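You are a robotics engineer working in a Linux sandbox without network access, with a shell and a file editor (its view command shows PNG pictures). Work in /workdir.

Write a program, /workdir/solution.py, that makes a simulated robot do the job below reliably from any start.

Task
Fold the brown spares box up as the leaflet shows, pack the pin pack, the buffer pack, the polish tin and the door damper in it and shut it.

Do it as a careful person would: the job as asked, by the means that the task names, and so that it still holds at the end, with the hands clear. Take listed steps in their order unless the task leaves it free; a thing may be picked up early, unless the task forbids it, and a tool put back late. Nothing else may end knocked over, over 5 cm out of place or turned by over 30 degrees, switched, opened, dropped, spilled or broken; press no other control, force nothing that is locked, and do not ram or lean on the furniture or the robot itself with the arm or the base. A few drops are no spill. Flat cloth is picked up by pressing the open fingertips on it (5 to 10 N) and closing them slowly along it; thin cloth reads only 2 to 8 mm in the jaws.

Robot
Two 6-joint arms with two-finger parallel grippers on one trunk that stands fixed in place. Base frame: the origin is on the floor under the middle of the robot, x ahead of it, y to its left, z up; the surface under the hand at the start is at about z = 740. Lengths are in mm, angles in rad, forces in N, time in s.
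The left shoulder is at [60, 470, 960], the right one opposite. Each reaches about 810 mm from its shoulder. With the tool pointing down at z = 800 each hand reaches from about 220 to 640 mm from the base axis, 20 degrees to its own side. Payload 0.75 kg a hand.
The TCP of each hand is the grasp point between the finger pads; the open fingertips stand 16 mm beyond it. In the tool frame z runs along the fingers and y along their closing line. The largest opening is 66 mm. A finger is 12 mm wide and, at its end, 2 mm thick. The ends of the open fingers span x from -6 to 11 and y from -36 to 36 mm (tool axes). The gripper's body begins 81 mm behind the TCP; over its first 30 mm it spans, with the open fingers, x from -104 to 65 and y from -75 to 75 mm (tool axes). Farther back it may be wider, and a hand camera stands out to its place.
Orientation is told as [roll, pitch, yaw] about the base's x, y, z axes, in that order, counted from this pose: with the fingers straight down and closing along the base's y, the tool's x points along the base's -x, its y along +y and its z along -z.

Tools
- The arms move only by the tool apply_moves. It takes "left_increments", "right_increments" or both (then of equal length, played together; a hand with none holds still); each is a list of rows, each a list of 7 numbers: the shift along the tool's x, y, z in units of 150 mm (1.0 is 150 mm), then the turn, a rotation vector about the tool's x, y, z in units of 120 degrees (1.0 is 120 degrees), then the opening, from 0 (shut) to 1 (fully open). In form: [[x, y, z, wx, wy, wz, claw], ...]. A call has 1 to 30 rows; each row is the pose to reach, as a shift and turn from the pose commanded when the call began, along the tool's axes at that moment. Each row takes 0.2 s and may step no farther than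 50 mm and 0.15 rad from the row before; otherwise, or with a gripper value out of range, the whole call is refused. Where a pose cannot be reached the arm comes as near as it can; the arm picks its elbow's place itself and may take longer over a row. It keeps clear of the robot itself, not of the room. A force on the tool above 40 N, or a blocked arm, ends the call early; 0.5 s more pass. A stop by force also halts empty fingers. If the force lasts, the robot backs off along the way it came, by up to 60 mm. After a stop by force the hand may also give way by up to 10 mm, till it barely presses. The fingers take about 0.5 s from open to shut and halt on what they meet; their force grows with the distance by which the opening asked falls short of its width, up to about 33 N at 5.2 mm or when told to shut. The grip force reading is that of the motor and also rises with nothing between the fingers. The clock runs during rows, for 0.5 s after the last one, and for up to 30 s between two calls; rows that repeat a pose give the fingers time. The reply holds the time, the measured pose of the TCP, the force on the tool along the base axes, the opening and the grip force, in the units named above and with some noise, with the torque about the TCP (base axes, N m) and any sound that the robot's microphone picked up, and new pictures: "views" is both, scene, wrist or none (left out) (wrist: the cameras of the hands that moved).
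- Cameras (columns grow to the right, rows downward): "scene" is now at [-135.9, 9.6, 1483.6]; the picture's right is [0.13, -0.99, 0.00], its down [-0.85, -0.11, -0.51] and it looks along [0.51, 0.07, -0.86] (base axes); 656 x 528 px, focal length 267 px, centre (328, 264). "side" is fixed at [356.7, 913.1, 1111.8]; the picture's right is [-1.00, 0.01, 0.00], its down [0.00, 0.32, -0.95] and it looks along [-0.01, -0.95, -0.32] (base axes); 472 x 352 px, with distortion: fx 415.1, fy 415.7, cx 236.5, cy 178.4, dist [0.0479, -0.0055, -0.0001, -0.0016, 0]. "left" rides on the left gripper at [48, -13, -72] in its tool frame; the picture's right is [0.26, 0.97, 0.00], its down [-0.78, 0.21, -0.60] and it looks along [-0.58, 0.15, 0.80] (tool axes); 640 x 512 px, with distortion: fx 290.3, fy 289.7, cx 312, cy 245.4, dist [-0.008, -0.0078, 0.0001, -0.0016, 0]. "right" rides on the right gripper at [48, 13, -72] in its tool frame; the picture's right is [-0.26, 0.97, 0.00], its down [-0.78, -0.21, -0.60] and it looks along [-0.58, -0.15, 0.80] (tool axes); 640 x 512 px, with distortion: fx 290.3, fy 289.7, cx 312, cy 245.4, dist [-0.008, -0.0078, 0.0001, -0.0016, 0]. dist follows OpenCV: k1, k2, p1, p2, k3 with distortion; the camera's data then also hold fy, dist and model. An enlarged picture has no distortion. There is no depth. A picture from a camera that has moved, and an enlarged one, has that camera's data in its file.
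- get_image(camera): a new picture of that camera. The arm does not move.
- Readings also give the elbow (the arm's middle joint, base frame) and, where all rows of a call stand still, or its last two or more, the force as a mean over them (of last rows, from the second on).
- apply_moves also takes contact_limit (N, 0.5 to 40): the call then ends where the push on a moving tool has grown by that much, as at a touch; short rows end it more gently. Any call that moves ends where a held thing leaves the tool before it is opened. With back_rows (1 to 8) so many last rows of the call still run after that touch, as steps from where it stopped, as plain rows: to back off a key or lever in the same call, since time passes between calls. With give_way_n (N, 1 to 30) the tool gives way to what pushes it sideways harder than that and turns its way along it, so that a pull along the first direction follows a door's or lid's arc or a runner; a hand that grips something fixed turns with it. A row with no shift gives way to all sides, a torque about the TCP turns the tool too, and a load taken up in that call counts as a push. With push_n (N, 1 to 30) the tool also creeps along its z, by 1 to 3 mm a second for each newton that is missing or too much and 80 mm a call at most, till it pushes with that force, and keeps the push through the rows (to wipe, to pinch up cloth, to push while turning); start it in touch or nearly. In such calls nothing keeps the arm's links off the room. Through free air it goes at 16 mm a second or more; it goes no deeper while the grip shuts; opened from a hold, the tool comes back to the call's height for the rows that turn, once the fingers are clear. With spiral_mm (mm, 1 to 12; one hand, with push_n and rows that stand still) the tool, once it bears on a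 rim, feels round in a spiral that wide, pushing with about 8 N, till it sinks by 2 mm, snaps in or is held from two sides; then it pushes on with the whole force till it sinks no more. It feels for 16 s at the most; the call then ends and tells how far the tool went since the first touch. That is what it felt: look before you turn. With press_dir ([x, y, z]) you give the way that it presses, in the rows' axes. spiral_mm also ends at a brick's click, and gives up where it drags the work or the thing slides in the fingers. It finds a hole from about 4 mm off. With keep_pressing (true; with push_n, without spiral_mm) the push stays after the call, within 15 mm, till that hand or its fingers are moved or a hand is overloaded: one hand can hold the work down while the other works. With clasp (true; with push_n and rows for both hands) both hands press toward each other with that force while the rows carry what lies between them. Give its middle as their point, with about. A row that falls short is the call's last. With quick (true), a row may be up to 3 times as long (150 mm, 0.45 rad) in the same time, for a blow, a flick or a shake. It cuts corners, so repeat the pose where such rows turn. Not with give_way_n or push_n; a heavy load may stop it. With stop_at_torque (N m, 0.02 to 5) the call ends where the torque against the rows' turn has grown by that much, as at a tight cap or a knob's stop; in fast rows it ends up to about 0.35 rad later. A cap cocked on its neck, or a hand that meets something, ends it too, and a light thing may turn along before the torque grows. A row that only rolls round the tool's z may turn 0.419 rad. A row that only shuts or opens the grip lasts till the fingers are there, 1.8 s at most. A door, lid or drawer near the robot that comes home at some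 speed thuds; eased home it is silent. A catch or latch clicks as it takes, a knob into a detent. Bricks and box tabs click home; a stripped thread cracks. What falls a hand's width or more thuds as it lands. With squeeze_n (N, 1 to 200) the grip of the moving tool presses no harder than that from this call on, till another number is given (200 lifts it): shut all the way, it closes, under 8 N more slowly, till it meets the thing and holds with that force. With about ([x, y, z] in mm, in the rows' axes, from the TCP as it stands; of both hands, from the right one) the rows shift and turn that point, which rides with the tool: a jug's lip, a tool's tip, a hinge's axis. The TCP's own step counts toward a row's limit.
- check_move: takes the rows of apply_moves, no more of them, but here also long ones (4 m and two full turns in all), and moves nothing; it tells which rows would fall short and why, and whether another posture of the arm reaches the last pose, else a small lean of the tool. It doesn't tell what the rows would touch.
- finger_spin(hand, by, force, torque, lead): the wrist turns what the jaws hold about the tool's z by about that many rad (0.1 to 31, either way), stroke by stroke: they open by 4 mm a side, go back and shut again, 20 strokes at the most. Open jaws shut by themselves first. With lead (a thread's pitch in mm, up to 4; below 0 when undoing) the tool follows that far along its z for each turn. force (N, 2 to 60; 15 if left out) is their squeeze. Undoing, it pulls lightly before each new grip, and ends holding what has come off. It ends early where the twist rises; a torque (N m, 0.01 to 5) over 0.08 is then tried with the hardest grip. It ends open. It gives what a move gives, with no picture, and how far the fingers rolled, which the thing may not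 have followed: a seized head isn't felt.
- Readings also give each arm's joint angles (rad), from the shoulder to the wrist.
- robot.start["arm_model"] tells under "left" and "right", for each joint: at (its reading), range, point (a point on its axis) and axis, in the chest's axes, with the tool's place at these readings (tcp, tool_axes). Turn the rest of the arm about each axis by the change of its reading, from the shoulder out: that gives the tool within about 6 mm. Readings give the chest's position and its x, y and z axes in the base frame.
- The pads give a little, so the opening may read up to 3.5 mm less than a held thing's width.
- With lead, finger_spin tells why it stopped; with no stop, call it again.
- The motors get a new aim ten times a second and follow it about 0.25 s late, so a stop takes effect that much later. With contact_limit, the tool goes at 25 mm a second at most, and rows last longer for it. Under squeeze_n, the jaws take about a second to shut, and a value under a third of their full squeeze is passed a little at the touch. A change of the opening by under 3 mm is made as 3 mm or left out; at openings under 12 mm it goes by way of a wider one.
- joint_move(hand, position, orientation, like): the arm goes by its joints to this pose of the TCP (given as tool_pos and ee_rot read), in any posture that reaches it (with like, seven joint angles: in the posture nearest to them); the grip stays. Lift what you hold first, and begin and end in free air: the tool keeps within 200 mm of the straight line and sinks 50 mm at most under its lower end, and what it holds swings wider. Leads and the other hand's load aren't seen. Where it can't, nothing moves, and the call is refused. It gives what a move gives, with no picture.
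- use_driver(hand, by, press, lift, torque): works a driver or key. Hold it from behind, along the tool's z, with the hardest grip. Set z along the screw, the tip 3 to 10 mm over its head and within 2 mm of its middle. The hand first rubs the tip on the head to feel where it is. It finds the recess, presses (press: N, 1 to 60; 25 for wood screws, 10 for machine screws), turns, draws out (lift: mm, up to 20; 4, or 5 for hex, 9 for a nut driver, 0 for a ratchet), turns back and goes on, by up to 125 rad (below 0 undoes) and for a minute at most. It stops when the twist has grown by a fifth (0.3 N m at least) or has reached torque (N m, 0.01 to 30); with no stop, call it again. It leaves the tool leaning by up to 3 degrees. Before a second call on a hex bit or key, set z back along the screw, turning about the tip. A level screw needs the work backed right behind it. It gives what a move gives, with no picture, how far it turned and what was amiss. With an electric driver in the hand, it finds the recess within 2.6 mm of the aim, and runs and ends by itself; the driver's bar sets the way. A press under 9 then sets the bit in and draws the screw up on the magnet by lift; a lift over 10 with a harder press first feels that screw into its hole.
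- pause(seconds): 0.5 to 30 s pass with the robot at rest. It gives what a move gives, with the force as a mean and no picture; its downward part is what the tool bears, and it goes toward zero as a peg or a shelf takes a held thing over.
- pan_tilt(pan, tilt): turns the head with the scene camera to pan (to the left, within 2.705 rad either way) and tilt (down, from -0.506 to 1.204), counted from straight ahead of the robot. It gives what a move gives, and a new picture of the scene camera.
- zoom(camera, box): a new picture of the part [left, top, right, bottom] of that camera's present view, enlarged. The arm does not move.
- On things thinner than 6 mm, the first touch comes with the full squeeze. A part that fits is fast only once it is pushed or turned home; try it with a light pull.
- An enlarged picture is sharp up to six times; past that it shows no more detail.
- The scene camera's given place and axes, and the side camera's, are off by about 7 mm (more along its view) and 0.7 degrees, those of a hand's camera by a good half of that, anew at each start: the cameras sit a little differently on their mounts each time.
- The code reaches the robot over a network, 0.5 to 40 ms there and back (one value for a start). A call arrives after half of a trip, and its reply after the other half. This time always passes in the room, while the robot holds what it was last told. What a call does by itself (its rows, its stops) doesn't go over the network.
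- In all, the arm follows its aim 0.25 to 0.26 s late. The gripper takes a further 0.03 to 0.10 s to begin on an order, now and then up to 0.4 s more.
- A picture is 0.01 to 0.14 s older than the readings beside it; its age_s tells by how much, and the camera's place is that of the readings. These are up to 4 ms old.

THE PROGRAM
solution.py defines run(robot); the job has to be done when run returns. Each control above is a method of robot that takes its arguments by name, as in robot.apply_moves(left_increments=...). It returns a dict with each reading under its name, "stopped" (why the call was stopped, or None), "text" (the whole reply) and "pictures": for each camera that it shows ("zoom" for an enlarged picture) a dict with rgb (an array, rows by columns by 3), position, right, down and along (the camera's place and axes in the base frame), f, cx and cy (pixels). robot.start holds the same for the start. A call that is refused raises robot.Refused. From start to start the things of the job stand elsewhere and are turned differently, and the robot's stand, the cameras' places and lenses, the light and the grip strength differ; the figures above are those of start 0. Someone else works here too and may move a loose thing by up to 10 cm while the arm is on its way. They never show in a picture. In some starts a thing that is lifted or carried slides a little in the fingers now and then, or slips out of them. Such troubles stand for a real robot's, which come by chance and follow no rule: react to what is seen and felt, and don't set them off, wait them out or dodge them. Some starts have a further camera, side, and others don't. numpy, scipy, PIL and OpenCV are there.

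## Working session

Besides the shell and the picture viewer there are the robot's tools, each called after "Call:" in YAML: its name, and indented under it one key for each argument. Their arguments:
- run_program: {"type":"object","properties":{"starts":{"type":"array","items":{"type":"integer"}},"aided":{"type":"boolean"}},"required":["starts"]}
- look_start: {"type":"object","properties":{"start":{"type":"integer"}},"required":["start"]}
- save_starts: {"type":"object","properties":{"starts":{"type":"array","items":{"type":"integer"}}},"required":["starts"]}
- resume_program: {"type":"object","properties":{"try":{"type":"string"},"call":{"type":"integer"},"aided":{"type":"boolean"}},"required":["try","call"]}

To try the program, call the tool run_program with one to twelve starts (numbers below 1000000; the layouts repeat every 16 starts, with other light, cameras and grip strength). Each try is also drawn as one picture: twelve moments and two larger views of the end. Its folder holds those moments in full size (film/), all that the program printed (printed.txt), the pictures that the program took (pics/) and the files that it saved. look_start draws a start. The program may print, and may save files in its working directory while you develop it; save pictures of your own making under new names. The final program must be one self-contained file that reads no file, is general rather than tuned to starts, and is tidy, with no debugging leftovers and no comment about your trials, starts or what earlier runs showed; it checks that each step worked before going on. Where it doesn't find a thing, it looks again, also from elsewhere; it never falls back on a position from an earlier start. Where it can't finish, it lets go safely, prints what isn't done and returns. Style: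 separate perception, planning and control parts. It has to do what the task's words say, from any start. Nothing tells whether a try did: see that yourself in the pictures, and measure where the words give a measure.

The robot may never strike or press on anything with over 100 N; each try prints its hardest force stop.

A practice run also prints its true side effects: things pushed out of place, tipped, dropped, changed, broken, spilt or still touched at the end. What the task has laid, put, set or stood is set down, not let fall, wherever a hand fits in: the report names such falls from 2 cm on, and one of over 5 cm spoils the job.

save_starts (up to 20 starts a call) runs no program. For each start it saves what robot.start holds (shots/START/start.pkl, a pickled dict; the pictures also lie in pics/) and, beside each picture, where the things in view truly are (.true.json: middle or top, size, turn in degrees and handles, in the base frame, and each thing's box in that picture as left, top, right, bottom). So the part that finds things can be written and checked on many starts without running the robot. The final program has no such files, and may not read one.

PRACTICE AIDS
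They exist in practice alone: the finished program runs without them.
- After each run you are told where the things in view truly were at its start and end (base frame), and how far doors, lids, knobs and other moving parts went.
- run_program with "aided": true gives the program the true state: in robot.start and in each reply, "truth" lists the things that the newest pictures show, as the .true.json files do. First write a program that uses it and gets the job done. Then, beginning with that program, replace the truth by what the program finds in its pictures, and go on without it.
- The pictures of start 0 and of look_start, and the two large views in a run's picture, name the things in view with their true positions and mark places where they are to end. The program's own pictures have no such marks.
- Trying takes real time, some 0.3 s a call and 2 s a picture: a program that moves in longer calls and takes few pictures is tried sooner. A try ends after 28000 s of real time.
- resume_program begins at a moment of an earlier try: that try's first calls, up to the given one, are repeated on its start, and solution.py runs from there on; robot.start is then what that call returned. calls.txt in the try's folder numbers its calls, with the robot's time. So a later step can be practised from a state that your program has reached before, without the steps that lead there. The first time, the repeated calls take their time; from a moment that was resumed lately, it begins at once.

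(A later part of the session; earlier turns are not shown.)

```bash
cd /workdir; ls; ls dev runs | head -100
```

```text
dev
pics
runs
shots
solution.py
start0
dev:
__pycache__
aid.py
an1.py
an2.py
an3.py
an4.py
an5.py
an6.py
an7.py
core.py
ctl.py
fake.py
kin.py
lib.py
model.py
mont.py
ops.py
p.sh
rect.py
rect2.py

runs:
002_start0
003_start0
004_start11
005_start11
006_start11
007_start11
007_start4
008_start11
009_start11
009_start4
010_start11
011_start11
012_start11
013_start11
014_start11
015_start11
016_start11
017_start11
018_start11
019_start11
020_start11
021_start11
022_start11
023_start11
024_start11
025_start11
026_start11
027_start11
028_start11
029_start11
030_start11
031_start11
032_start11
033_start11
034_start11
035_start11
036_start11
037_start11
038_start11
```

```bash
cd /workdir; cat dev/core.py
```

```text
from collections import namedtuple

import numpy as np
from scipy.spatial.transform import Rotation

X, Y, Z = np.eye(3)
TABLE = 740.0
OPEN = 66.0
TIP = np.array([2.0, 0.0, 16.0])
SHOULDER = {"left": np.array([60.0, 470.0, 960.0]), "right": np.array([60.0, -470.0, 960.0])}
JOINTS = [0, 1, 3, 4, 5, 6]
STIFFNESS = np.array([160.0, 185.0, 310.0, 70.0, 150.0, 15.0])
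DOWN = np.diag([-1.0, 1.0, -1.0])


def vec(*values):
    return np.array(values, float)


def unit(v):
    return np.asarray(v, float) / np.linalg.norm(v)


def level(v):
    return unit(vec(v[0], v[1], 0))


def cross(a, b):
    return np.array([a[1] * b[2] - a[2] * b[1], a[2] * b[0] - a[0] * b[2], a[0] * b[1] - a[1] * b[0]])


def spin(axis, angle):
    x, y, z = axis
    c, s = np.cos(angle), np.sin(angle)
    k = 1 - c
    return np.array([[c + x * x * k, x * y * k - z * s, x * z * k + y * s],
                     [y * x * k + z * s, c + y * y * k, y * z * k - x * s],
                     [z * x * k - y * s, z * y * k + x * s, c + z * z * k]])


def turn(axis, degrees):
    return spin(unit(axis), np.radians(degrees))


def to_vector(R):
    return Rotation.from_matrix(R).as_rotvec()


def to_matrix(w):
    return Rotation.from_rotvec(w).as_matrix()


def frame(z, y):
    z = unit(z)
    y = unit(y - (y @ z) * z)
    return np.array([cross(y, z), y, z]).T


def tan(degrees):
    return np.tan(np.radians(degrees))


class Chain:
    """Kinematics of one arm, up to the point between the fingertips."""

    def __init__(self, model):
        chest = vec(0, 0, 960)
        self.home = np.array(model["at"])[JOINTS]
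        self.limits = np.array(model["range"])[JOINTS]
        self.points = np.array(model["point"])[JOINTS] + chest
        self.axes = np.array([unit(a) for a in np.array(model["axis"])[JOINTS]])
        self.tool = Rotation.from_matrix(np.array(model["tool_axes"]).T).as_matrix()
        self.tip = np.array(model["tcp"]) + chest + self.tool @ TIP

    def links(self, q):
        R, t = np.eye(3), np.zeros(3)
        points, axes = [], []
        for point, axis, angle in zip(self.points, self.axes, q - self.home):
            points.append(R @ point + t)
            axes.append(R @ axis)
            Q = spin(axis, angle)
            t = t + R @ (point - Q @ point)
            R = R @ Q
        return R @ self.tip + t, R @ self.tool, np.array(points), np.array(axes)

    def pose(self, q):
        return self.links(q)[:2]

    def jacobian(self, q):
        p, R, points, axes = self.links(q)
        return p, R, np.vstack([np.cross(axes, p - points).T, axes.T])

    def solve(self, p, R, seed):
        q = np.array(seed, float)
        weight = vec(1, 1, 1, 200, 200, 200)
        for _ in range(60):
            at, Q, J = self.jacobian(q)
            error = np.r_[p - at, to_vector(R @ Q.T)] * weight
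            if np.abs(error).max() < 0.02:
                break
            J = J * weight[:, None]
            step = np.linalg.solve(J.T @ J + 4 * np.eye(6), J.T @ error)
            q += step * min(1, 0.4 / np.abs(step).max())
        return q, np.abs(error).max()

    def slack(self, q):
        """By how much the command must lead each joint to move it down and up its scale."""
        p, R, P, axes = self.links(q)
        masses = [((P[1] + P[2]) / 2, 0.8), ((P[2] + P[3]) / 2, 0.4), ((P[3] + P[4]) / 2, 0.25),
                  (P[5], 0.1), (p + R @ vec(-17, 0, -126), 0.6)]
        load = [sum(axes[j] @ cross(c - P[j], -Z) * m * 0.00981 for c, m in masses[j - 1:]) for j in (1, 2)]
        low = vec(-3, -9 - 5.7 * load[0], -3 - 3.3 * load[1], -2, -6, -5)
        return low / 1000, vec(3, -3, 0, 4, 5, 4) / 1000


class Blocked(Exception):
    """A move was stopped by force."""


Aim = namedtuple("Aim", "p R w F", defaults=(None, None, None, None))


class Arm:
    """One arm: its readings, its calibration and what it was last told."""

    def __init__(self, start, name):
        self.name = name
        self.shoulder = SHOULDER[name]
        self.chain = Chain(start["arm_model"][name])
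        self.offset = np.zeros(6)
        self.read(start)
        self.sent = self.q.copy()
        self.claw = min(OPEN, self.width)
        self.rebase()

    def read(self, reply):
        self.q = np.array(reply[self.name + "_joint angles"])[JOINTS]
        self.force = np.array(reply[self.name + "_wrist_force"])
        self.width = reply[self.name + "_width"]
        self.grip = reply[self.name + "_grip_force"]

    def pose(self):
        return self.chain.pose(self.q + self.offset)

    def finger(self, side):
        p, R = self.pose()
        return p + R[:, 1] * side * self.width / 2

    def rebase(self):
        self.aim = Aim(*self.pose(), self.claw, np.zeros(3))

    def joints(self, p, R, seed):
        q, miss = self.chain.solve(p, R, seed + self.offset)
        if miss > 1: print('IK fails', self.name, p, miss)
        return q - self.offset

    def posture(self, p, R):
        best = None
        for roll in (0, 2, -2):
            q, miss = self.chain.solve(p, R, vec(0.7, 0.33, 1.72, 0, 0.89, roll))
            q[5] = (q[5] + np.pi) % (2 * np.pi) - np.pi
            cost = miss + abs(q[3]) + 10 * (q[2] < 0)
            if best is None or cost < best[0]:
                best = cost, q - self.offset
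        return best[1]

    def strain(self, q, F):
        return self.chain.jacobian(q + self.offset)[2][:3].T @ F / 1000 / STIFFNESS

    def plan(self, aims, step, swing):
        """Joint commands and openings that lead through the aims in spite of friction."""
        last, rows = self.aim, []
        q = self.joints(last.p, last.R, self.q)
        reached = q.copy() if last.F.any() else self.q.copy()
        base = self.sent - self.strain(q, last.F)
        for aim in aims:
            aim = Aim(*[old if new is None else new for old, new in zip(last, aim)])
            w = to_vector(last.R.T @ aim.R)
            n = int(np.ceil(max(np.linalg.norm(aim.p - last.p) / step, np.linalg.norm(w) / swing,
                                np.linalg.norm(aim.F - last.F) / 5, 0.01)))
            for f in np.arange(1, n + 1) / n:
                q = self.joints(last.p + f * (aim.p - last.p), last.R @ to_matrix(f * w), q)
                change = q - reached
                moves = np.abs(change) > vec(1, 1, 1.5, 3, 3, 4) / 1000
                low, high = self.chain.slack(q)
                new = np.where(moves, q + np.where(change > 0, high, low), base)
                strain = self.strain(q, last.F + f * (aim.F - last.F))
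                if moves[1] and abs(new[1] - base[1] - change[1]) > 0.015:
                    base[1] = new[1] - change[1]
                    rows.append((base + strain, rows[-1][1] if rows else last.w))
                base, reached = new, np.where(moves, q, reached)
                rows.append((base + strain, last.w + f * (aim.w - last.w)))
            last = aim
        self.aim = last
        return rows

    def route(self, p, R, w=None):
        """Aims along a straight line, with the wrist turning the way its joints allow."""
        first, last = self.joints(self.aim.p, self.aim.R, self.q), self.posture(p, R)
        n = int(np.abs(last - first).max() / 0.25) + 1
        aims = [Aim(self.aim.p + f * (p - self.aim.p), self.chain.pose(first + f * (last - first) + self.offset)[1])
                for f in np.arange(1, n) / n]
        return aims + [Aim(p, R, w)]


class Hands:
    """Moves both arms."""

    def __init__(self, robot):
        self.robot = robot
        self.left, self.right = (Arm(robot.start, name) for name in ("left", "right"))
        self.last = robot.start

    def take(self, reply):
        self.last = reply
        for arm in (self.left, self.right):
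            if arm.name + "_joint angles" in reply:
                arm.read(reply)
        return reply

    def jump(self, arm, p, R):
        q = arm.posture(p, R)
        tip, Q = arm.chain.pose(q)
        self.take(self.robot.joint_move(hand=arm.name, position=(tip - Q @ TIP).tolist(),
                                        orientation=Rotation.from_matrix(Q @ DOWN).as_euler("xyz").tolist(),
                                        like=np.insert(q, 2, 0).tolist()))
        arm.sent = q
        arm.aim = Aim(p, R, arm.claw, np.zeros(3))

    def play(self, scripts, rest=0, **options):
        """Sends joint commands as rows; tells whether they ran through."""
        for arm, rows in scripts.items():
            fine, (q0, w0) = [], (arm.sent, arm.claw)
            for q, w in rows:
                (p0, R0), (p1, R1) = arm.chain.pose(q0), arm.chain.pose(q)
                n = int(np.ceil(max(np.linalg.norm(p1 - p0) / 43, np.linalg.norm(to_vector(R0.T @ R1)) / 0.14, 0.01)))
                fine += [(q0 + (q - q0) * i / n, w0 + (w - w0) * i / n) for i in range(1, n + 1)]
                q0, w0 = q, w
            scripts[arm] = fine
        count = max(map(len, scripts.values())) + rest
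        for first in range(0, count, 30):
            call = {}
            for arm, rows in scripts.items():
                p0, R0 = arm.chain.pose(arm.sent)
                call[arm.name + "_increments"] = table = []
                for i in range(first, min(first + 30, count)):
                    arm.sent, arm.claw = rows[min(i, len(rows) - 1)]
                    p, R = arm.chain.pose(arm.sent)
                    table.append([*(R0.T @ (p - R @ TIP - p0 + R0 @ TIP) / 150).tolist(),
                                  *(to_vector(R0.T @ R) / np.radians(120)).tolist(),
                                  float(np.clip(arm.claw / OPEN, 0, 1))])
            reply = self.take(self.robot.apply_moves(**call, **options))
            if reply["stopped"]:
                print('STOPPED', reply["stopped"])
                for arm in (self.left, self.right):
                    arm.sent = arm.q.copy()
                    arm.rebase()
                raise Blocked(reply["stopped"])

    def move(self, paths, step=20, swing=0.1, **options):
        return self.play({arm: arm.plan(aims, step, swing) for arm, aims in paths.items()}, **options)

    def travel(self, arm, p, R, w=None):
        self.move({arm: arm.route(p, R, w)}, step=40, swing=0.135)

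    def settle(self, *arms, tries=4, within=1.0):
        for _ in range(tries):
            scripts = {}
            for arm in arms:
                if np.linalg.norm(arm.pose()[0] - arm.aim.p) < within:
                    continue
                error = arm.joints(arm.aim.p, arm.aim.R, arm.q) - arm.q
                low, high = arm.chain.slack(arm.q)
                lead = arm.sent - arm.q
                lead = np.where(error > 0, np.maximum(high, lead), np.minimum(low, lead))
                moves = np.abs(error) > vec(1, 1, 1.5, 3, 3, 6) / 1000
                scripts[arm] = [(np.where(moves, arm.q + lead + error, arm.sent), arm.claw)]
            if not scripts:
                break
            self.play(scripts)

    def bear(self, arm, F, tries=4, within=3.0):
        """Makes a fingertip that rests on something push with the force F."""
        for _ in range(tries):
            error = F + arm.force
            if abs(error[2]) < within and np.linalg.norm(error[:2]) < 2 * within:
                break
            error = error * vec(0.6, 0.6, 0.9)
            error *= min(1, 12 / np.linalg.norm(error))
            self.play({arm: [(arm.sent + arm.strain(arm.q, error), arm.claw)]}, rest=2)
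        arm.aim = arm.aim._replace(p=arm.pose()[0], F=F)
```

```bash
cd /workdir; cat dev/aid.py; cat solution.py; cat dev/fake.py
```

```text
from core import *
import pickle
np.set_printoptions(precision=1,suppress=True,linewidth=200)
CAL11={'left':[8.6,-6.8,11.6,0,-21.9,-50],'right':[8.2,2.7,6.4,-14.8,-16.5,0]}
def proj(p,Xw):
    d=np.array(Xw)-p['position']; z=d@p['along']
    return p['cx']+p['f']*(d@p['right'])/z, p['cy']+p.get('fy',p['f'])*(d@p['down'])/z
class B(Hands):
    def __init__(s,robot,cal=CAL11):
        super().__init__(robot); s.truth={}; s.take(robot.start); s.L,s.R=s.left,s.right
        for a in (s.L,s.R): a.offset=np.array(cal[a.name])/1000; a.rebase()
    def sync(s):
        for a in (s.L,s.R): s.jump(a,*a.pose())
    def take(s,r):
        for t in r.get('truth') or []: s.truth[t['name'].replace('brown spares box ','')]=t
        odd=[k for k in r.get('text','').split('\n') if k and 'cx and cy' not in k and not k.startswith(('taken','left_','right_','chest','head pan','time:','left joints','right joints','truth','pictures'))]
        if odd and s.verbose: print('>>',[k[:260] for k in odd[:3]])
        return super().take(r)
    verbose=True
    def look(s,at=None,h=110):
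        if not hasattr(s,'sc'): s.sc=s.take(s.robot.get_image(camera='scene'))['pictures']['scene']
        if at is None: at=s.c if hasattr(s,'c') else vec(*s.truth['brown spares box']['centre'])
        u,v=proj(s.sc,at); H,W=s.sc['rgb'].shape[:2]; w=h*W/H; u=np.clip(u,w,W-w); v=np.clip(v,h,H-h)
        r=s.take(s.robot.zoom(camera='scene',box=[int(u-w),int(v-h),int(u+w),int(v+h)])); b=s.truth['brown spares box']
        s.c=vec(*b['centre'][:2],740); s.yaw=b['yaw']; s.cz=b['centre'][2]; s.B=turn(Z,b['yaw']); s.U,s.V=s.B[:,0],s.B[:,1]
        return {t['name'].replace('brown spares box ',''):t['now'] for t in r.get('truth') or [] if 'now' in t}
    def W(s,u,v,z=0): return s.c+s.B@vec(u,v,z)
    def loc(s,p): return s.B.T@(p-s.c)
def reach(a,p,R): return np.linalg.norm(p-R@TIP-R@Z*200-a.shoulder)
def dirv(n,th): t=np.radians(th); return n*np.cos(t)+Z*np.sin(t)
O=np.zeros(3)
def holdpose(a,pt,tmin=25,d=None,flip=1):
    d=level(pt-a.shoulder if d is None else d)
    for t in range(tmin,48):
        R=frame(d*tan(t)-Z,cross(Z,d)*flip)
        if reach(a,pt,R)<580: break
    return R
def hold(b,a,pt,F=20,**k):
    R=holdpose(a,pt,**k); b.travel(a,pt+Z*110,R); b.move({a:[Aim(pt+Z*14,w=0)]}); b.settle(a,within=2)
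    b.move({a:[Aim(pt),Aim(F=-Z*4)]},step=4,rest=2); b.bear(a,-Z*F)
def up(b,a,d=110):
    b.move({a:[Aim(F=O)]}); a.rebase(); b.move({a:[Aim(a.aim.p+Z*d)]})
def crease(b,a,h,name,Hh,n,L,ysign,P=16,lean=6,lat=0,T=6,top=170,dbg=True,strokes=1):
    t=cross(Z,n); y=n*np.sign(n@ysign); so=np.sign(y@n); t=t*np.sign(t@(Hh-a.shoulder))
    ori=lambda lat: frame(-Z-n*tan(lean)+t*tan(lat),y)
    while reach(a,Hh+n*(L-25),ori(lat))>582: lat+=1
    R=ori(lat)
    at=lambda d,z,w=66: Hh+n*d+Z*z-R[:,1]*so*w/2
    def ang(tag):
        if not dbg: return
        g=b.look(Hh,30).get(name); p=a.finger(so)-Hh
        print(tag,g,'dzt',vec(p@n,p[2],p@t),'F',vec(a.force@n,a.force[2],a.force@t),'h',h.force,b.c[:2],b.cz,b.yaw); return g
    F0=h.aim.F
    def arc(r,th,w=66,f=0):
        x=np.radians(th); return Aim(at(r*np.cos(x),r*np.sin(x),w),w=w,F=dirv(n,th+90)*f)
    b.travel(a,at(L+5,110),R); b.move({a:[Aim(at(L+5,12),w=66)]})
    for k in range(strokes+1):
        b.settle(a)
        b.move({a:[Aim(at(L+5,-1.5)),Aim(F=-Z*3)]},step=4,rest=2); b.bear(a,-Z*5,tries=2); z0=a.aim.p[2]-at(0,0)[2]
        b.move({a:[Aim(at(L,z0)),Aim(F=-Z*4-n*P)],h:[Aim(F=F0+n*P*.3),Aim(F=F0+n*P*.6)]},step=3,rest=2); ang('in')
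        L1=(a.finger(so)-Hh)@n
        if k<strokes:
            b.move({a:[Aim(at(L1-L+L*np.cos(np.radians(th)),z0+L*np.sin(np.radians(th))),F=-n*P+Z*fz) for th,fz in ((0,1),(8,2),(16,1),(24,0),(32,-1))]},step=3); ang('first')
            b.move({a:[Aim(F=O)],h:[Aim(F=F0)]}); a.rebase()
            b.move({a:[Aim(a.aim.p+Z*8),Aim(at(L+9,L*.7)),Aim(at(L+5,12))]},step=10); ang('off')
    b.move({a:[Aim(at(L1-L+L*d,z0+L*z),F=-n*P*f) for d,z,f in ((1,0,1),(.95,.25,.9),(.83,.5,.8),(.62,.68,.6),(.35,.8,.45))]},step=3); ang('60')
    r=L-8; f=T*L/r
    b.move({a:[arc(r,90,f=f),arc(r,112,50,f=f)],h:[Aim(F=F0+n*f*.6)]},step=5); ang('112')
    def now(): p=a.finger(so)-Hh; return np.degrees(np.arctan2(p[2],p@n))%360+1
    for i in range(8):
        th=now()
        if th>top-3 or np.linalg.norm(a.force)>27: break
        th2=min(top,th+14)
        if i and th<last+8: f=min(f+4,22)
        last=th
        b.move({a:[arc(r,th2,40,f)],h:[Aim(F=F0+n*min(12,f*.7*np.sin(np.radians(th))))]},step=5,rest=2); ang('push %.0f'%f)
    b.take(b.robot.pause(seconds=6))
    b.move({a:[arc(r,th,40) for th in (150,125,100,80,60) if th<top],h:[Aim(F=F0)]},step=6); ang('back')
    up(b,a); ang('end')
def shift(b,c1,yaw1,spots,F=9):
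    c1=vec(*c1[:2],740); dy=(yaw1-b.yaw+180)%360-180; paths={}; c0=b.c; B0=b.B
    at=lambda uv,f: c0+(c1-c0)*f+turn(Z,dy*f)@B0@vec(*uv,1.3)
    for a,uv in spots.items():
        far=max((at(uv,0),at(uv,1)),key=lambda p:np.linalg.norm(p-a.shoulder)); R=holdpose(a,far,tmin=5)
        b.travel(a,at(uv,0)+Z*110,R)
    b.move({a:[Aim(at(uv,0)+Z*14,w=0)] for a,uv in spots.items()}); b.settle(*spots,within=2)
    b.move({a:[Aim(at(uv,0)),Aim(F=-Z*3)] for a,uv in spots.items()},step=4,rest=2)
    for a in spots: b.bear(a,-Z*F)
    n=int(max(np.linalg.norm(at(uv,1)-at(uv,0)) for uv in spots.values())/8)+1
    for a,uv in spots.items():
        e=a.aim.p-at(uv,0)
        paths[a]=[Aim(at(uv,i/n)+e,F=F*(.55*unit(at(uv,i/n+.01)-at(uv,i/n))-Z)) for i in range(n+1)]
    b.move(paths,step=10,rest=2); print('drag',[(a.pose()[0]-a.aim.p,a.force) for a in spots])
    b.move({a:[Aim(F=O)] for a in spots})
    for a in spots: a.rebase()
    b.move({a:[Aim(a.aim.p+Z*110)] for a in spots}); b.look(); print('shifted',b.c,b.yaw)
def ears(b,su):
    D=-b.U*su; side=('right' if su>0 else 'left')
    def kit(a,sv):
        E=-b.V*sv; H=b.W(96.5*su,78.2*sv); y=D*np.sign(D@X)*sv; lat=22
        ori=lambda lat: frame(-Z+E*tan(lat),y)
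        while reach(a,H+D*15+E*24+Z*30,ori(lat))>580: lat+=1
        R=ori(lat)
        return (lambda d,e,w,z=30,F=O: Aim(H+D*(d-w/2)+E*e+Z*z,R,w,F)),H,E,np.sign(y@D)
    def ang(tag,a,k):
        g=b.look(k[1],30); p=a.finger(k[3])-k[1]
        print(tag,g.get(side+' front ear'),g.get(side+' back ear'),g.get(side+' side'),'dez',vec(p@D,p@k[2],p[2]),a.force,a.width,a.grip,b.c[:2],b.yaw)
    def sweep(a,k,d):
        at=k[0]; s=at(-20,-34,4,110); b.travel(a,s.p,s.R,4); b.move({a:[at(-20,-34,4)]}); b.settle(a,within=2)
        b.move({a:[at(10,-36,30),at(27,-22,50),at(33,0,54)]},step=6)
        b.move({a:[at(31,28,44)]},step=6); ang('in',a,k)
        b.move({a:[at(d+3,30,d+6),at(d,30,d+2)]},step=3,rest=3); ang('pinch',a,k)
    kl,kr=kit(b.L,-1),kit(b.R,1)
    s=kl[0](-20,-34,4,110); b.travel(b.L,s.p,s.R,4)
    s=kr[0](15,30,40,110); b.travel(b.R,s.p,s.R,40); b.move({b.R:[kr[0](15,30,40,25)]}); b.settle(b.R); b.move({b.R:[kr[0](0,30,0,25)]},rest=3); ang('grip',b.R,kr)
    sweep(b.L,kl,24); b.take(b.robot.pause(seconds=4)); at=kl[0]
    b.move({b.L:[at(28,28,36),at(30,28,42,72),at(15,36,34,72),at(15,36,34,32)]},step=8); b.settle(b.L); b.move({b.L:[at(0,36,0,32)]},rest=3); ang('regrip',b.L,kl)
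    b.move({b.R:[kr[0](12,30,24,25),kr[0](12,20,24,110)]})
    sweep(b.R,kr,17); b.take(b.robot.pause(seconds=4)); at=kr[0]
    b.move({b.R:[at(26,28,36),at(28,26,42,110)]},step=10); at=kl[0]; b.move({b.L:[at(12,36,24,32),at(12,30,24,110)]}); ang('done',b.L,kl)
def front(b,a,h,path):
    n=-b.V; Hh=b.W(0,-81.5); L=107; P=14; y=n*np.sign(n@Y); so=np.sign(y@n); F0=h.aim.F
    ori=lambda lean: frame(-Z-n*tan(lean),y)
    R=ori(12)
    at=lambda d,z,w=66: Hh+n*d+Z*z-R[:,1]*so*w/2
    def ang(tag):
        g=b.look(Hh+Z*30,22); p=a.finger(so)-Hh; q=a.finger(-so)-Hh
        print(tag,*[round(g.get(k,-99)) for k in ('front wall','wall top','inner wall','left front ear','right front ear','left side','right side')],'o',*vec(-p@n,p[2]).round().astype(int),'i',*vec(-q@n,q[2]).round().astype(int),'F',*vec(a.force@n,a.force[2],a.grip).round().astype(int),b.c[1],b.cz)
    b.travel(a,at(L+5,110),R); b.move({a:[Aim(at(L+5,12),w=66)]})
    for k in range(2):
        b.settle(a)
        b.move({a:[Aim(at(L+5,-1.5)),Aim(F=-Z*3)]},step=4,rest=2); b.bear(a,-Z*5,tries=2); z0=a.aim.p[2]-at(0,0)[2]
        b.move({a:[Aim(at(L,z0)),Aim(F=-Z*4-n*P)],h:[Aim(F=F0+n*P*.3),Aim(F=F0+n*P*.6)]},step=3,rest=2)
        L1=(a.finger(so)-Hh)@n
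        if k==0:
            b.move({a:[Aim(at(L1-L+L*np.cos(np.radians(th)),z0+L*np.sin(np.radians(th))),F=-n*P+Z*fz) for th,fz in ((0,1),(8,2),(16,1),(24,0),(30,-1))]},step=4)
            b.move({a:[Aim(F=O)],h:[Aim(F=F0)]}); a.rebase()
            b.move({a:[Aim(a.aim.p+Z*8),Aim(at(L+9,L*.6)),Aim(at(L+5,12))]},step=10); P=10
    b.move({a:[Aim(at(L1-L+L*d,z0+L*z),F=-n*P*f) for d,z,f in ((1,0,1),(.95,.25,.9),(.83,.5,.8),(.62,.68,.6),(.35,.8,.45),(.1,.85,.4))]},step=5)
    b.move({a:[Aim(at(100,85),F=O)],h:[Aim(F=F0)]})
    def tips(d,z,lean,w,F=(0,0)):
        Q=ori(lean); return Aim(Hh-n*d+Z*z+Q[:,1]*so*w/2,Q,w,-n*F[0]+Z*F[1])
    b.move({a:[Aim(at(100,125)),tips(-100,125,23,30),tips(-100,60,23,30)]})
    b.move({a:[tips(-70,66,23,40,(2,2)),tips(-40,88,23,50,(3,2)),tips(-2,98,23,60,(4,0))]},step=6); ang('upright')
    for t in path:
        b.move({a:[tips(*t)]},step=4,rest=1); ang(t[:2])
        if b.last and abs(a.force[2])>24: return
    b.settle(a); ang('low')
    for sq,f in ((15,0),(22,0),(200,0),(200,8),(200,14)):
        b.move({a:[Aim(Hh-n*6+Z*5,w=0,F=n*f)]},rest=6,squeeze_n=sq); print([k for k in b.last['text'].split('\n') if 'sound' in k or 'click' in k or 'heard' in k]); ang('shut %d %d'%(sq,f))
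        if a.width<11: break
    b.move({a:[Aim(w=40,F=O)]},rest=2); ang('open')
def sounds(b):
    return [k for k in b.last['text'].split('\n') if not any(w in k for w in ('left_','right_','chest','head pan','time:','joints allow'))]
def show(b,tag,names,at,h=30,*more):
    g=b.look(at,h); print(tag,*[round(g.get(k,-99)) for k in names],'|',*more,'|',*b.c[:2].astype(int),b.cz,b.yaw); return g
def ri(*v): return ' '.join('%d'%round(x) for x in v)
def seat(b,a):
    R=holdpose(a,b.W(0,-77,53),tmin=5,d=b.V); pt=b.W(0,-77,54)
    b.travel(a,pt+Z*60,R); b.move({a:[Aim(pt+Z*10,w=0)]}); b.settle(a)
    b.move({a:[Aim(pt),Aim(F=-Z*4)]},step=4,rest=2)
    b.bear(a,-Z*16); up(b,a,40)
def back(b,a,h):
    n=b.V; Hh=b.W(-30,81.6); L=246.4; P=14; y=n*np.sign(n@Y); so=np.sign(y@n); F0=h.aim.F
    def at(d,z,lean=12,F=O,w=66):
        R=frame(-Z-n*tan(lean),y); return Aim(Hh+n*d+Z*z-R[:,1]*so*w/2,R,w,F)
    def arc(r,th,lean,F=O): return at(r*np.cos(np.radians(th)),r*np.sin(np.radians(th)),lean,F)
    def ang(tag): p=a.finger(so)-Hh; show(b,tag,('back wall','lid','lid flap'),b.W(0,190,60),45,ri(p@n,p[2]),'F',ri(a.force@n,a.force[2]))
    s=at(L+5,110); b.travel(a,s.p,s.R); b.move({a:[at(L+5,12)]}); b.settle(a)
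    b.move({a:[at(L+5,-1.5),Aim(F=-Z*3)]},step=4,rest=2); b.bear(a,-Z*5,tries=2); z0=a.aim.p[2]-at(0,0).p[2]
    b.move({a:[at(L,z0),Aim(F=-Z*4-n*P)],h:[Aim(F=F0+n*P*.5)]},step=3,rest=2); L1=(a.finger(so)-Hh)@n
    b.move({a:[at(L1-L+L*np.cos(np.radians(th)),z0+L*np.sin(np.radians(th)),F=-dirv(n,th)*P+dirv(n,th+90)*2) for th in (0,4,8,14,20)]},step=6)
    b.move({a:[Aim(F=O)],h:[Aim(F=F0)]}); a.rebase()
    b.move({a:[at(L+15,90),at(L+15,8,40)]}); ang('off'); b.settle(a,within=2)
    def carry(th,depth): e=L*dirv(X,th)-depth*dirv(X,47); return at(e[0],e[2],40)
    b.move({a:[at(L-10,4,40)]+[carry(th,d) for th,d in ((10,56),(20,54),(33,51),(47,48))]},step=10); ang('47')
    b.move({a:[arc(r,th,l) for r,th,l in ((200,58,35),(198,70,30),(198,85,22),(198,103,20))]},step=12,rest=2); ang('up')
    b.move({a:[arc(r,th,l) for r,th,l in ((213,80,22),(209,65,30),(205,50,35),(215,38,40),(275,38,40))]}); ang('back')
def tongs(b,a,kind,su=0):
    if kind=='wing': n=b.U*su; rho=150; y=-n*np.sign(n@X); name=('right' if su>0 else 'left')+' lid wing'; H0=b.W(92.3*su,81.6); lean0=20
    else: n=b.V; rho=188; y=n*np.sign(n@Y); name='lid flap'; H0=b.W(0,81.6+16); lean0=12
    so=np.sign(y@n); L=42.7
    H=lambda beta: H0+rho*dirv(b.V,beta)
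    def pair(I,O_,beta=0,F=(0,0)):
        I,O_=(n*p[0]+Z*p[1] for p in (I,O_)); e=unit(O_-I); R=frame(n*e[2]-Z*(e@n),e*so)
        return Aim(H(beta)+(I+O_)/2,R,np.linalg.norm(O_-I),-n*F[0]-Z*F[1])
    def edge(ia,phi,depth,beta=0,F=(0,0),gap=0):
        D=vec(L*np.cos(np.radians(phi))-ia,L*np.sin(np.radians(phi))-1.35); r=np.linalg.norm(D); dl=np.arcsin(depth/r); t=np.arctan2(D[1],D[0])-dl
        w=min(66,r*np.cos(dl)-depth*.05+1.35*np.sin(np.radians(phi))+gap)
        return pair((ia,1.35),(ia+w*np.cos(t),1.35+w*np.sin(t)),beta,F)
    def ang(tag):
        o,i=(a.finger(k)-H(0) for k in (so,-so)); show(b,tag,(name,'lid','back wall'),b.W(su*100,190,20),36,'i',ri(i@n,i[2]),'o',ri(o@n,o[2]),'F',ri(a.force@n,a.force[2],a.grip))
    d0=58.7*np.sin(np.radians(lean0)); b0=13 if kind=='wing' else 8
    s=pair((-16,70),(50,70),62); b.travel(a,s.p,s.R,66)
    b.move({a:[edge(-16,0,d0*f,be,gap=20) for be,f in ((62,.3),(45,.7),(30,1),(b0,1))]},step=15); b.settle(a,within=2); ang('down')
    b.move({a:[edge(-16,0,d0,b0,(3,1),-1)]},rest=2)
    b.move({a:[edge(-16,ph,20,b0*(1-ph/40),(3,2),-1) for ph in (10,20,30,40)]},step=3); ang('40')
    b.move({a:[edge(-16,ph,d,0,(2,7),-1) for ph,d in ((40,20),(55,20),(70,22),(85,26),(100,30),(112,33))]},step=3); ang('112')
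    if kind=='wing':
        b.move({a:[edge(-16,90,28,0,(0,2)),edge(-30,70,28,0,(0,2),2),edge(-48,70,32,0,(0,2))]},step=5); ang('slid')
        b.move({a:[edge(-48,ph,d,0,(0,8)) for ph,d in ((70,32),(90,25),(110,16))]+[pair((-48,1.35),(-17,25),0,(0,8))]},step=3); ang('125')
        b.move({a:[pair((-54,8),(-25,18),0,(0,5)),pair((-56,6),(-30,7),0,(0,8))]},step=3,rest=2); ang('flat')
    b.take(b.robot.pause(seconds=5))
    ia=-48 if kind=='wing' else -16
    if kind=='wing': b.move({a:[pair((-52,6),(-17,27))]},step=6)
    b.move({a:[pair((ia,3),(ia+66,6),be) for be in (0,15,30,45,62)]},step=15); b.move({a:[Aim(a.aim.p+Z*50)]}); ang('end')
def feasible(a,p,R):
    if reach(a,p,R)>583: return False
    q=a.posture(p,R); return bool((q>a.chain.limits[:,0]+.15).all() and (q<a.chain.limits[:,1]-.15).all())
def tow(b,a,c1,yaw1=180):
    c1=vec(*c1,740); c0=b.c; dy=(yaw1-b.yaw+180)%360-180; B0=b.B
    def at(f,z,w,t):
        Q=turn(Z,dy*f)@B0; return Aim(c0+(c1-c0)*f+Q@vec(0,-78.2,z),frame(-Z+Q[:,1]*0-Q[:,0]*tan(t),-Q[:,1]),w)
    t=next(t for t in range(0,40,2) if all(reach(a,*at(f,z,0,t)[:2])<582 for f,z in ((0,32),(1,32),(0,90),(1,90))))
    s=at(0,90,30,t); b.travel(a,s.p,s.R,30); b.settle(a,within=2); b.move({a:[at(0,32,30,t)]}); b.settle(a,within=2); b.move({a:[Aim(w=0)]},rest=3,squeeze_n=200); w=a.width
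    b.move({a:[at(1,32,0,t)]},step=14); b.settle(a,within=2); b.move({a:[Aim(w=22)]},rest=2); b.move({a:[at(1,90,22,t)]}); b.look(); print('towed',t,w,b.c,b.yaw)
SPOTS={'pin pack':(-37,-22,0),'polish tin':(-37,42,0),'buffer pack':(37,-26,0),'door damper':(37,35,90)}
def pack(b,a,name):
    t=b.truth[name]; c=vec(*t['centre'][:2],748); wd=t['size'][1]; u,v,rot=SPOTS[name]; goal=b.W(u,v,8+2.7); best=None
    for yaw in (np.arange(0,360,30) if 'tin' in name else (t['yaw'],t['yaw']+180)):
        for yaw2 in (b.yaw+90+rot,b.yaw+270+rot):
            for tilt in (0,8,-8,16,-16,24,-24):
                R1,R2=(turn(Z,y)@turn(Y,tilt)@DOWN for y in (yaw,yaw2))
                if all(feasible(a,p+Z*h,R) for p,R in ((c,R1),(goal,R2)) for h in (0,70)):
                    cost=abs(tilt)*8+abs(a.posture(c,R1)[5]-a.posture(goal,R2)[5])*20+abs(a.posture(c,R1)[5])*5
                    if best is None or cost<best[0]: best=cost,R1,R2,tilt
                    break
    _,R1,R2,tilt=best
    b.travel(a,c+Z*75,R1,min(66,wd+24)); b.move({a:[Aim(c+Z*25)]}); b.settle(a,within=1.5); b.move({a:[Aim(c)]},step=10); b.settle(a,within=1.5)
    b.move({a:[Aim(w=0)]},rest=7,squeeze_n=10); w0=a.width; g=a.grip
    b.move({a:[Aim(c+Z*70)]},step=15); b.move({a:a.route(goal+Z*68,R2)},step=30,swing=.12); b.move({a:[Aim(goal+Z*8)]},step=12); b.settle(a,within=1.5)
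    b.move({a:[Aim(goal-Z*1.5)]},step=4,rest=1); w1=a.width; f=a.force
    b.move({a:[Aim(w=w1+10)]},rest=3); b.move({a:[Aim(goal+Z*70)]}); b.look(h=40); t=b.truth[name]
    print(name,'tilt',tilt,'w',w0,w1,'grip',g,f,'at',b.loc(vec(*t['centre'])),t['yaw'],t['tilt'])
import sys; sys.path.insert(0,'/workdir/dev')
from aid import *
def run(robot):
    b=B(robot); b.sync(); b.look(vec(400,50,740),250); up(b,b.L)
    b.travel(b.R,vec(330,-420,1000),frame(-Z,X)); b.look()
    tow(b,b.L,(365,45))
    b.travel(b.L,vec(300,400,950),frame(-Z,Y)); b.look(vec(420,250,740),80); print(b.truth.keys())
    for n in ('polish tin','pin pack','door damper','buffer pack'): pack(b,b.L,n)
    tow(b,b.L,(390,125))
    b.travel(b.L,vec(330,330,950),frame(-Z,Y)); print(b.look(h=55))
import pickle, numpy as np
import core, aid
from core import *
class FB(aid.B):
    verbose=False
    def __init__(s,c=(410,-70),yaw=180):
        class Rb: pass
        r=Rb(); r.start=pickle.load(open('/workdir/shots/11/start.pkl','rb')); r.pause=lambda seconds: s.last
        super().__init__(r); s.c=vec(*c,740); s.yaw=yaw; s.cz=741; s.B=turn(Z,yaw); s.U,s.V=s.B[:,0],s.B[:,1]; s.log={s.L:[],s.R:[]}
    def look(s,*a,**k): return {}
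    def jump(s,a,p,R): a.q=a.sent=a.posture(p,R); a.aim=Aim(p,R,a.claw,np.zeros(3))
    def settle(s,*a,**k): pass
    def bear(s,a,F,**k): a.aim=a.aim._replace(F=F)
    def play(s,scripts,rest=0,**o):
        for a,rows in scripts.items():
            for q,w in rows: s.log[a].append(q)
            a.sent,a.claw=rows[-1]; a.width=a.claw; a.q=a.joints(a.aim.p,a.aim.R,a.sent)
    def report(s,tag):
        for a,l in s.log.items():
            if l:
                l=np.array(l); print(tag,a.name,'min',np.degrees(l.min(0)).round(),'max',np.degrees(l.max(0)).round(),'OVER' if (l.min(0)<a.chain.limits[:,0]).any() or (l.max(0)>a.chain.limits[:,1]).any() else '')
        s.log={s.L:[],s.R:[]}
aid.show=lambda *a,**k:{}
```

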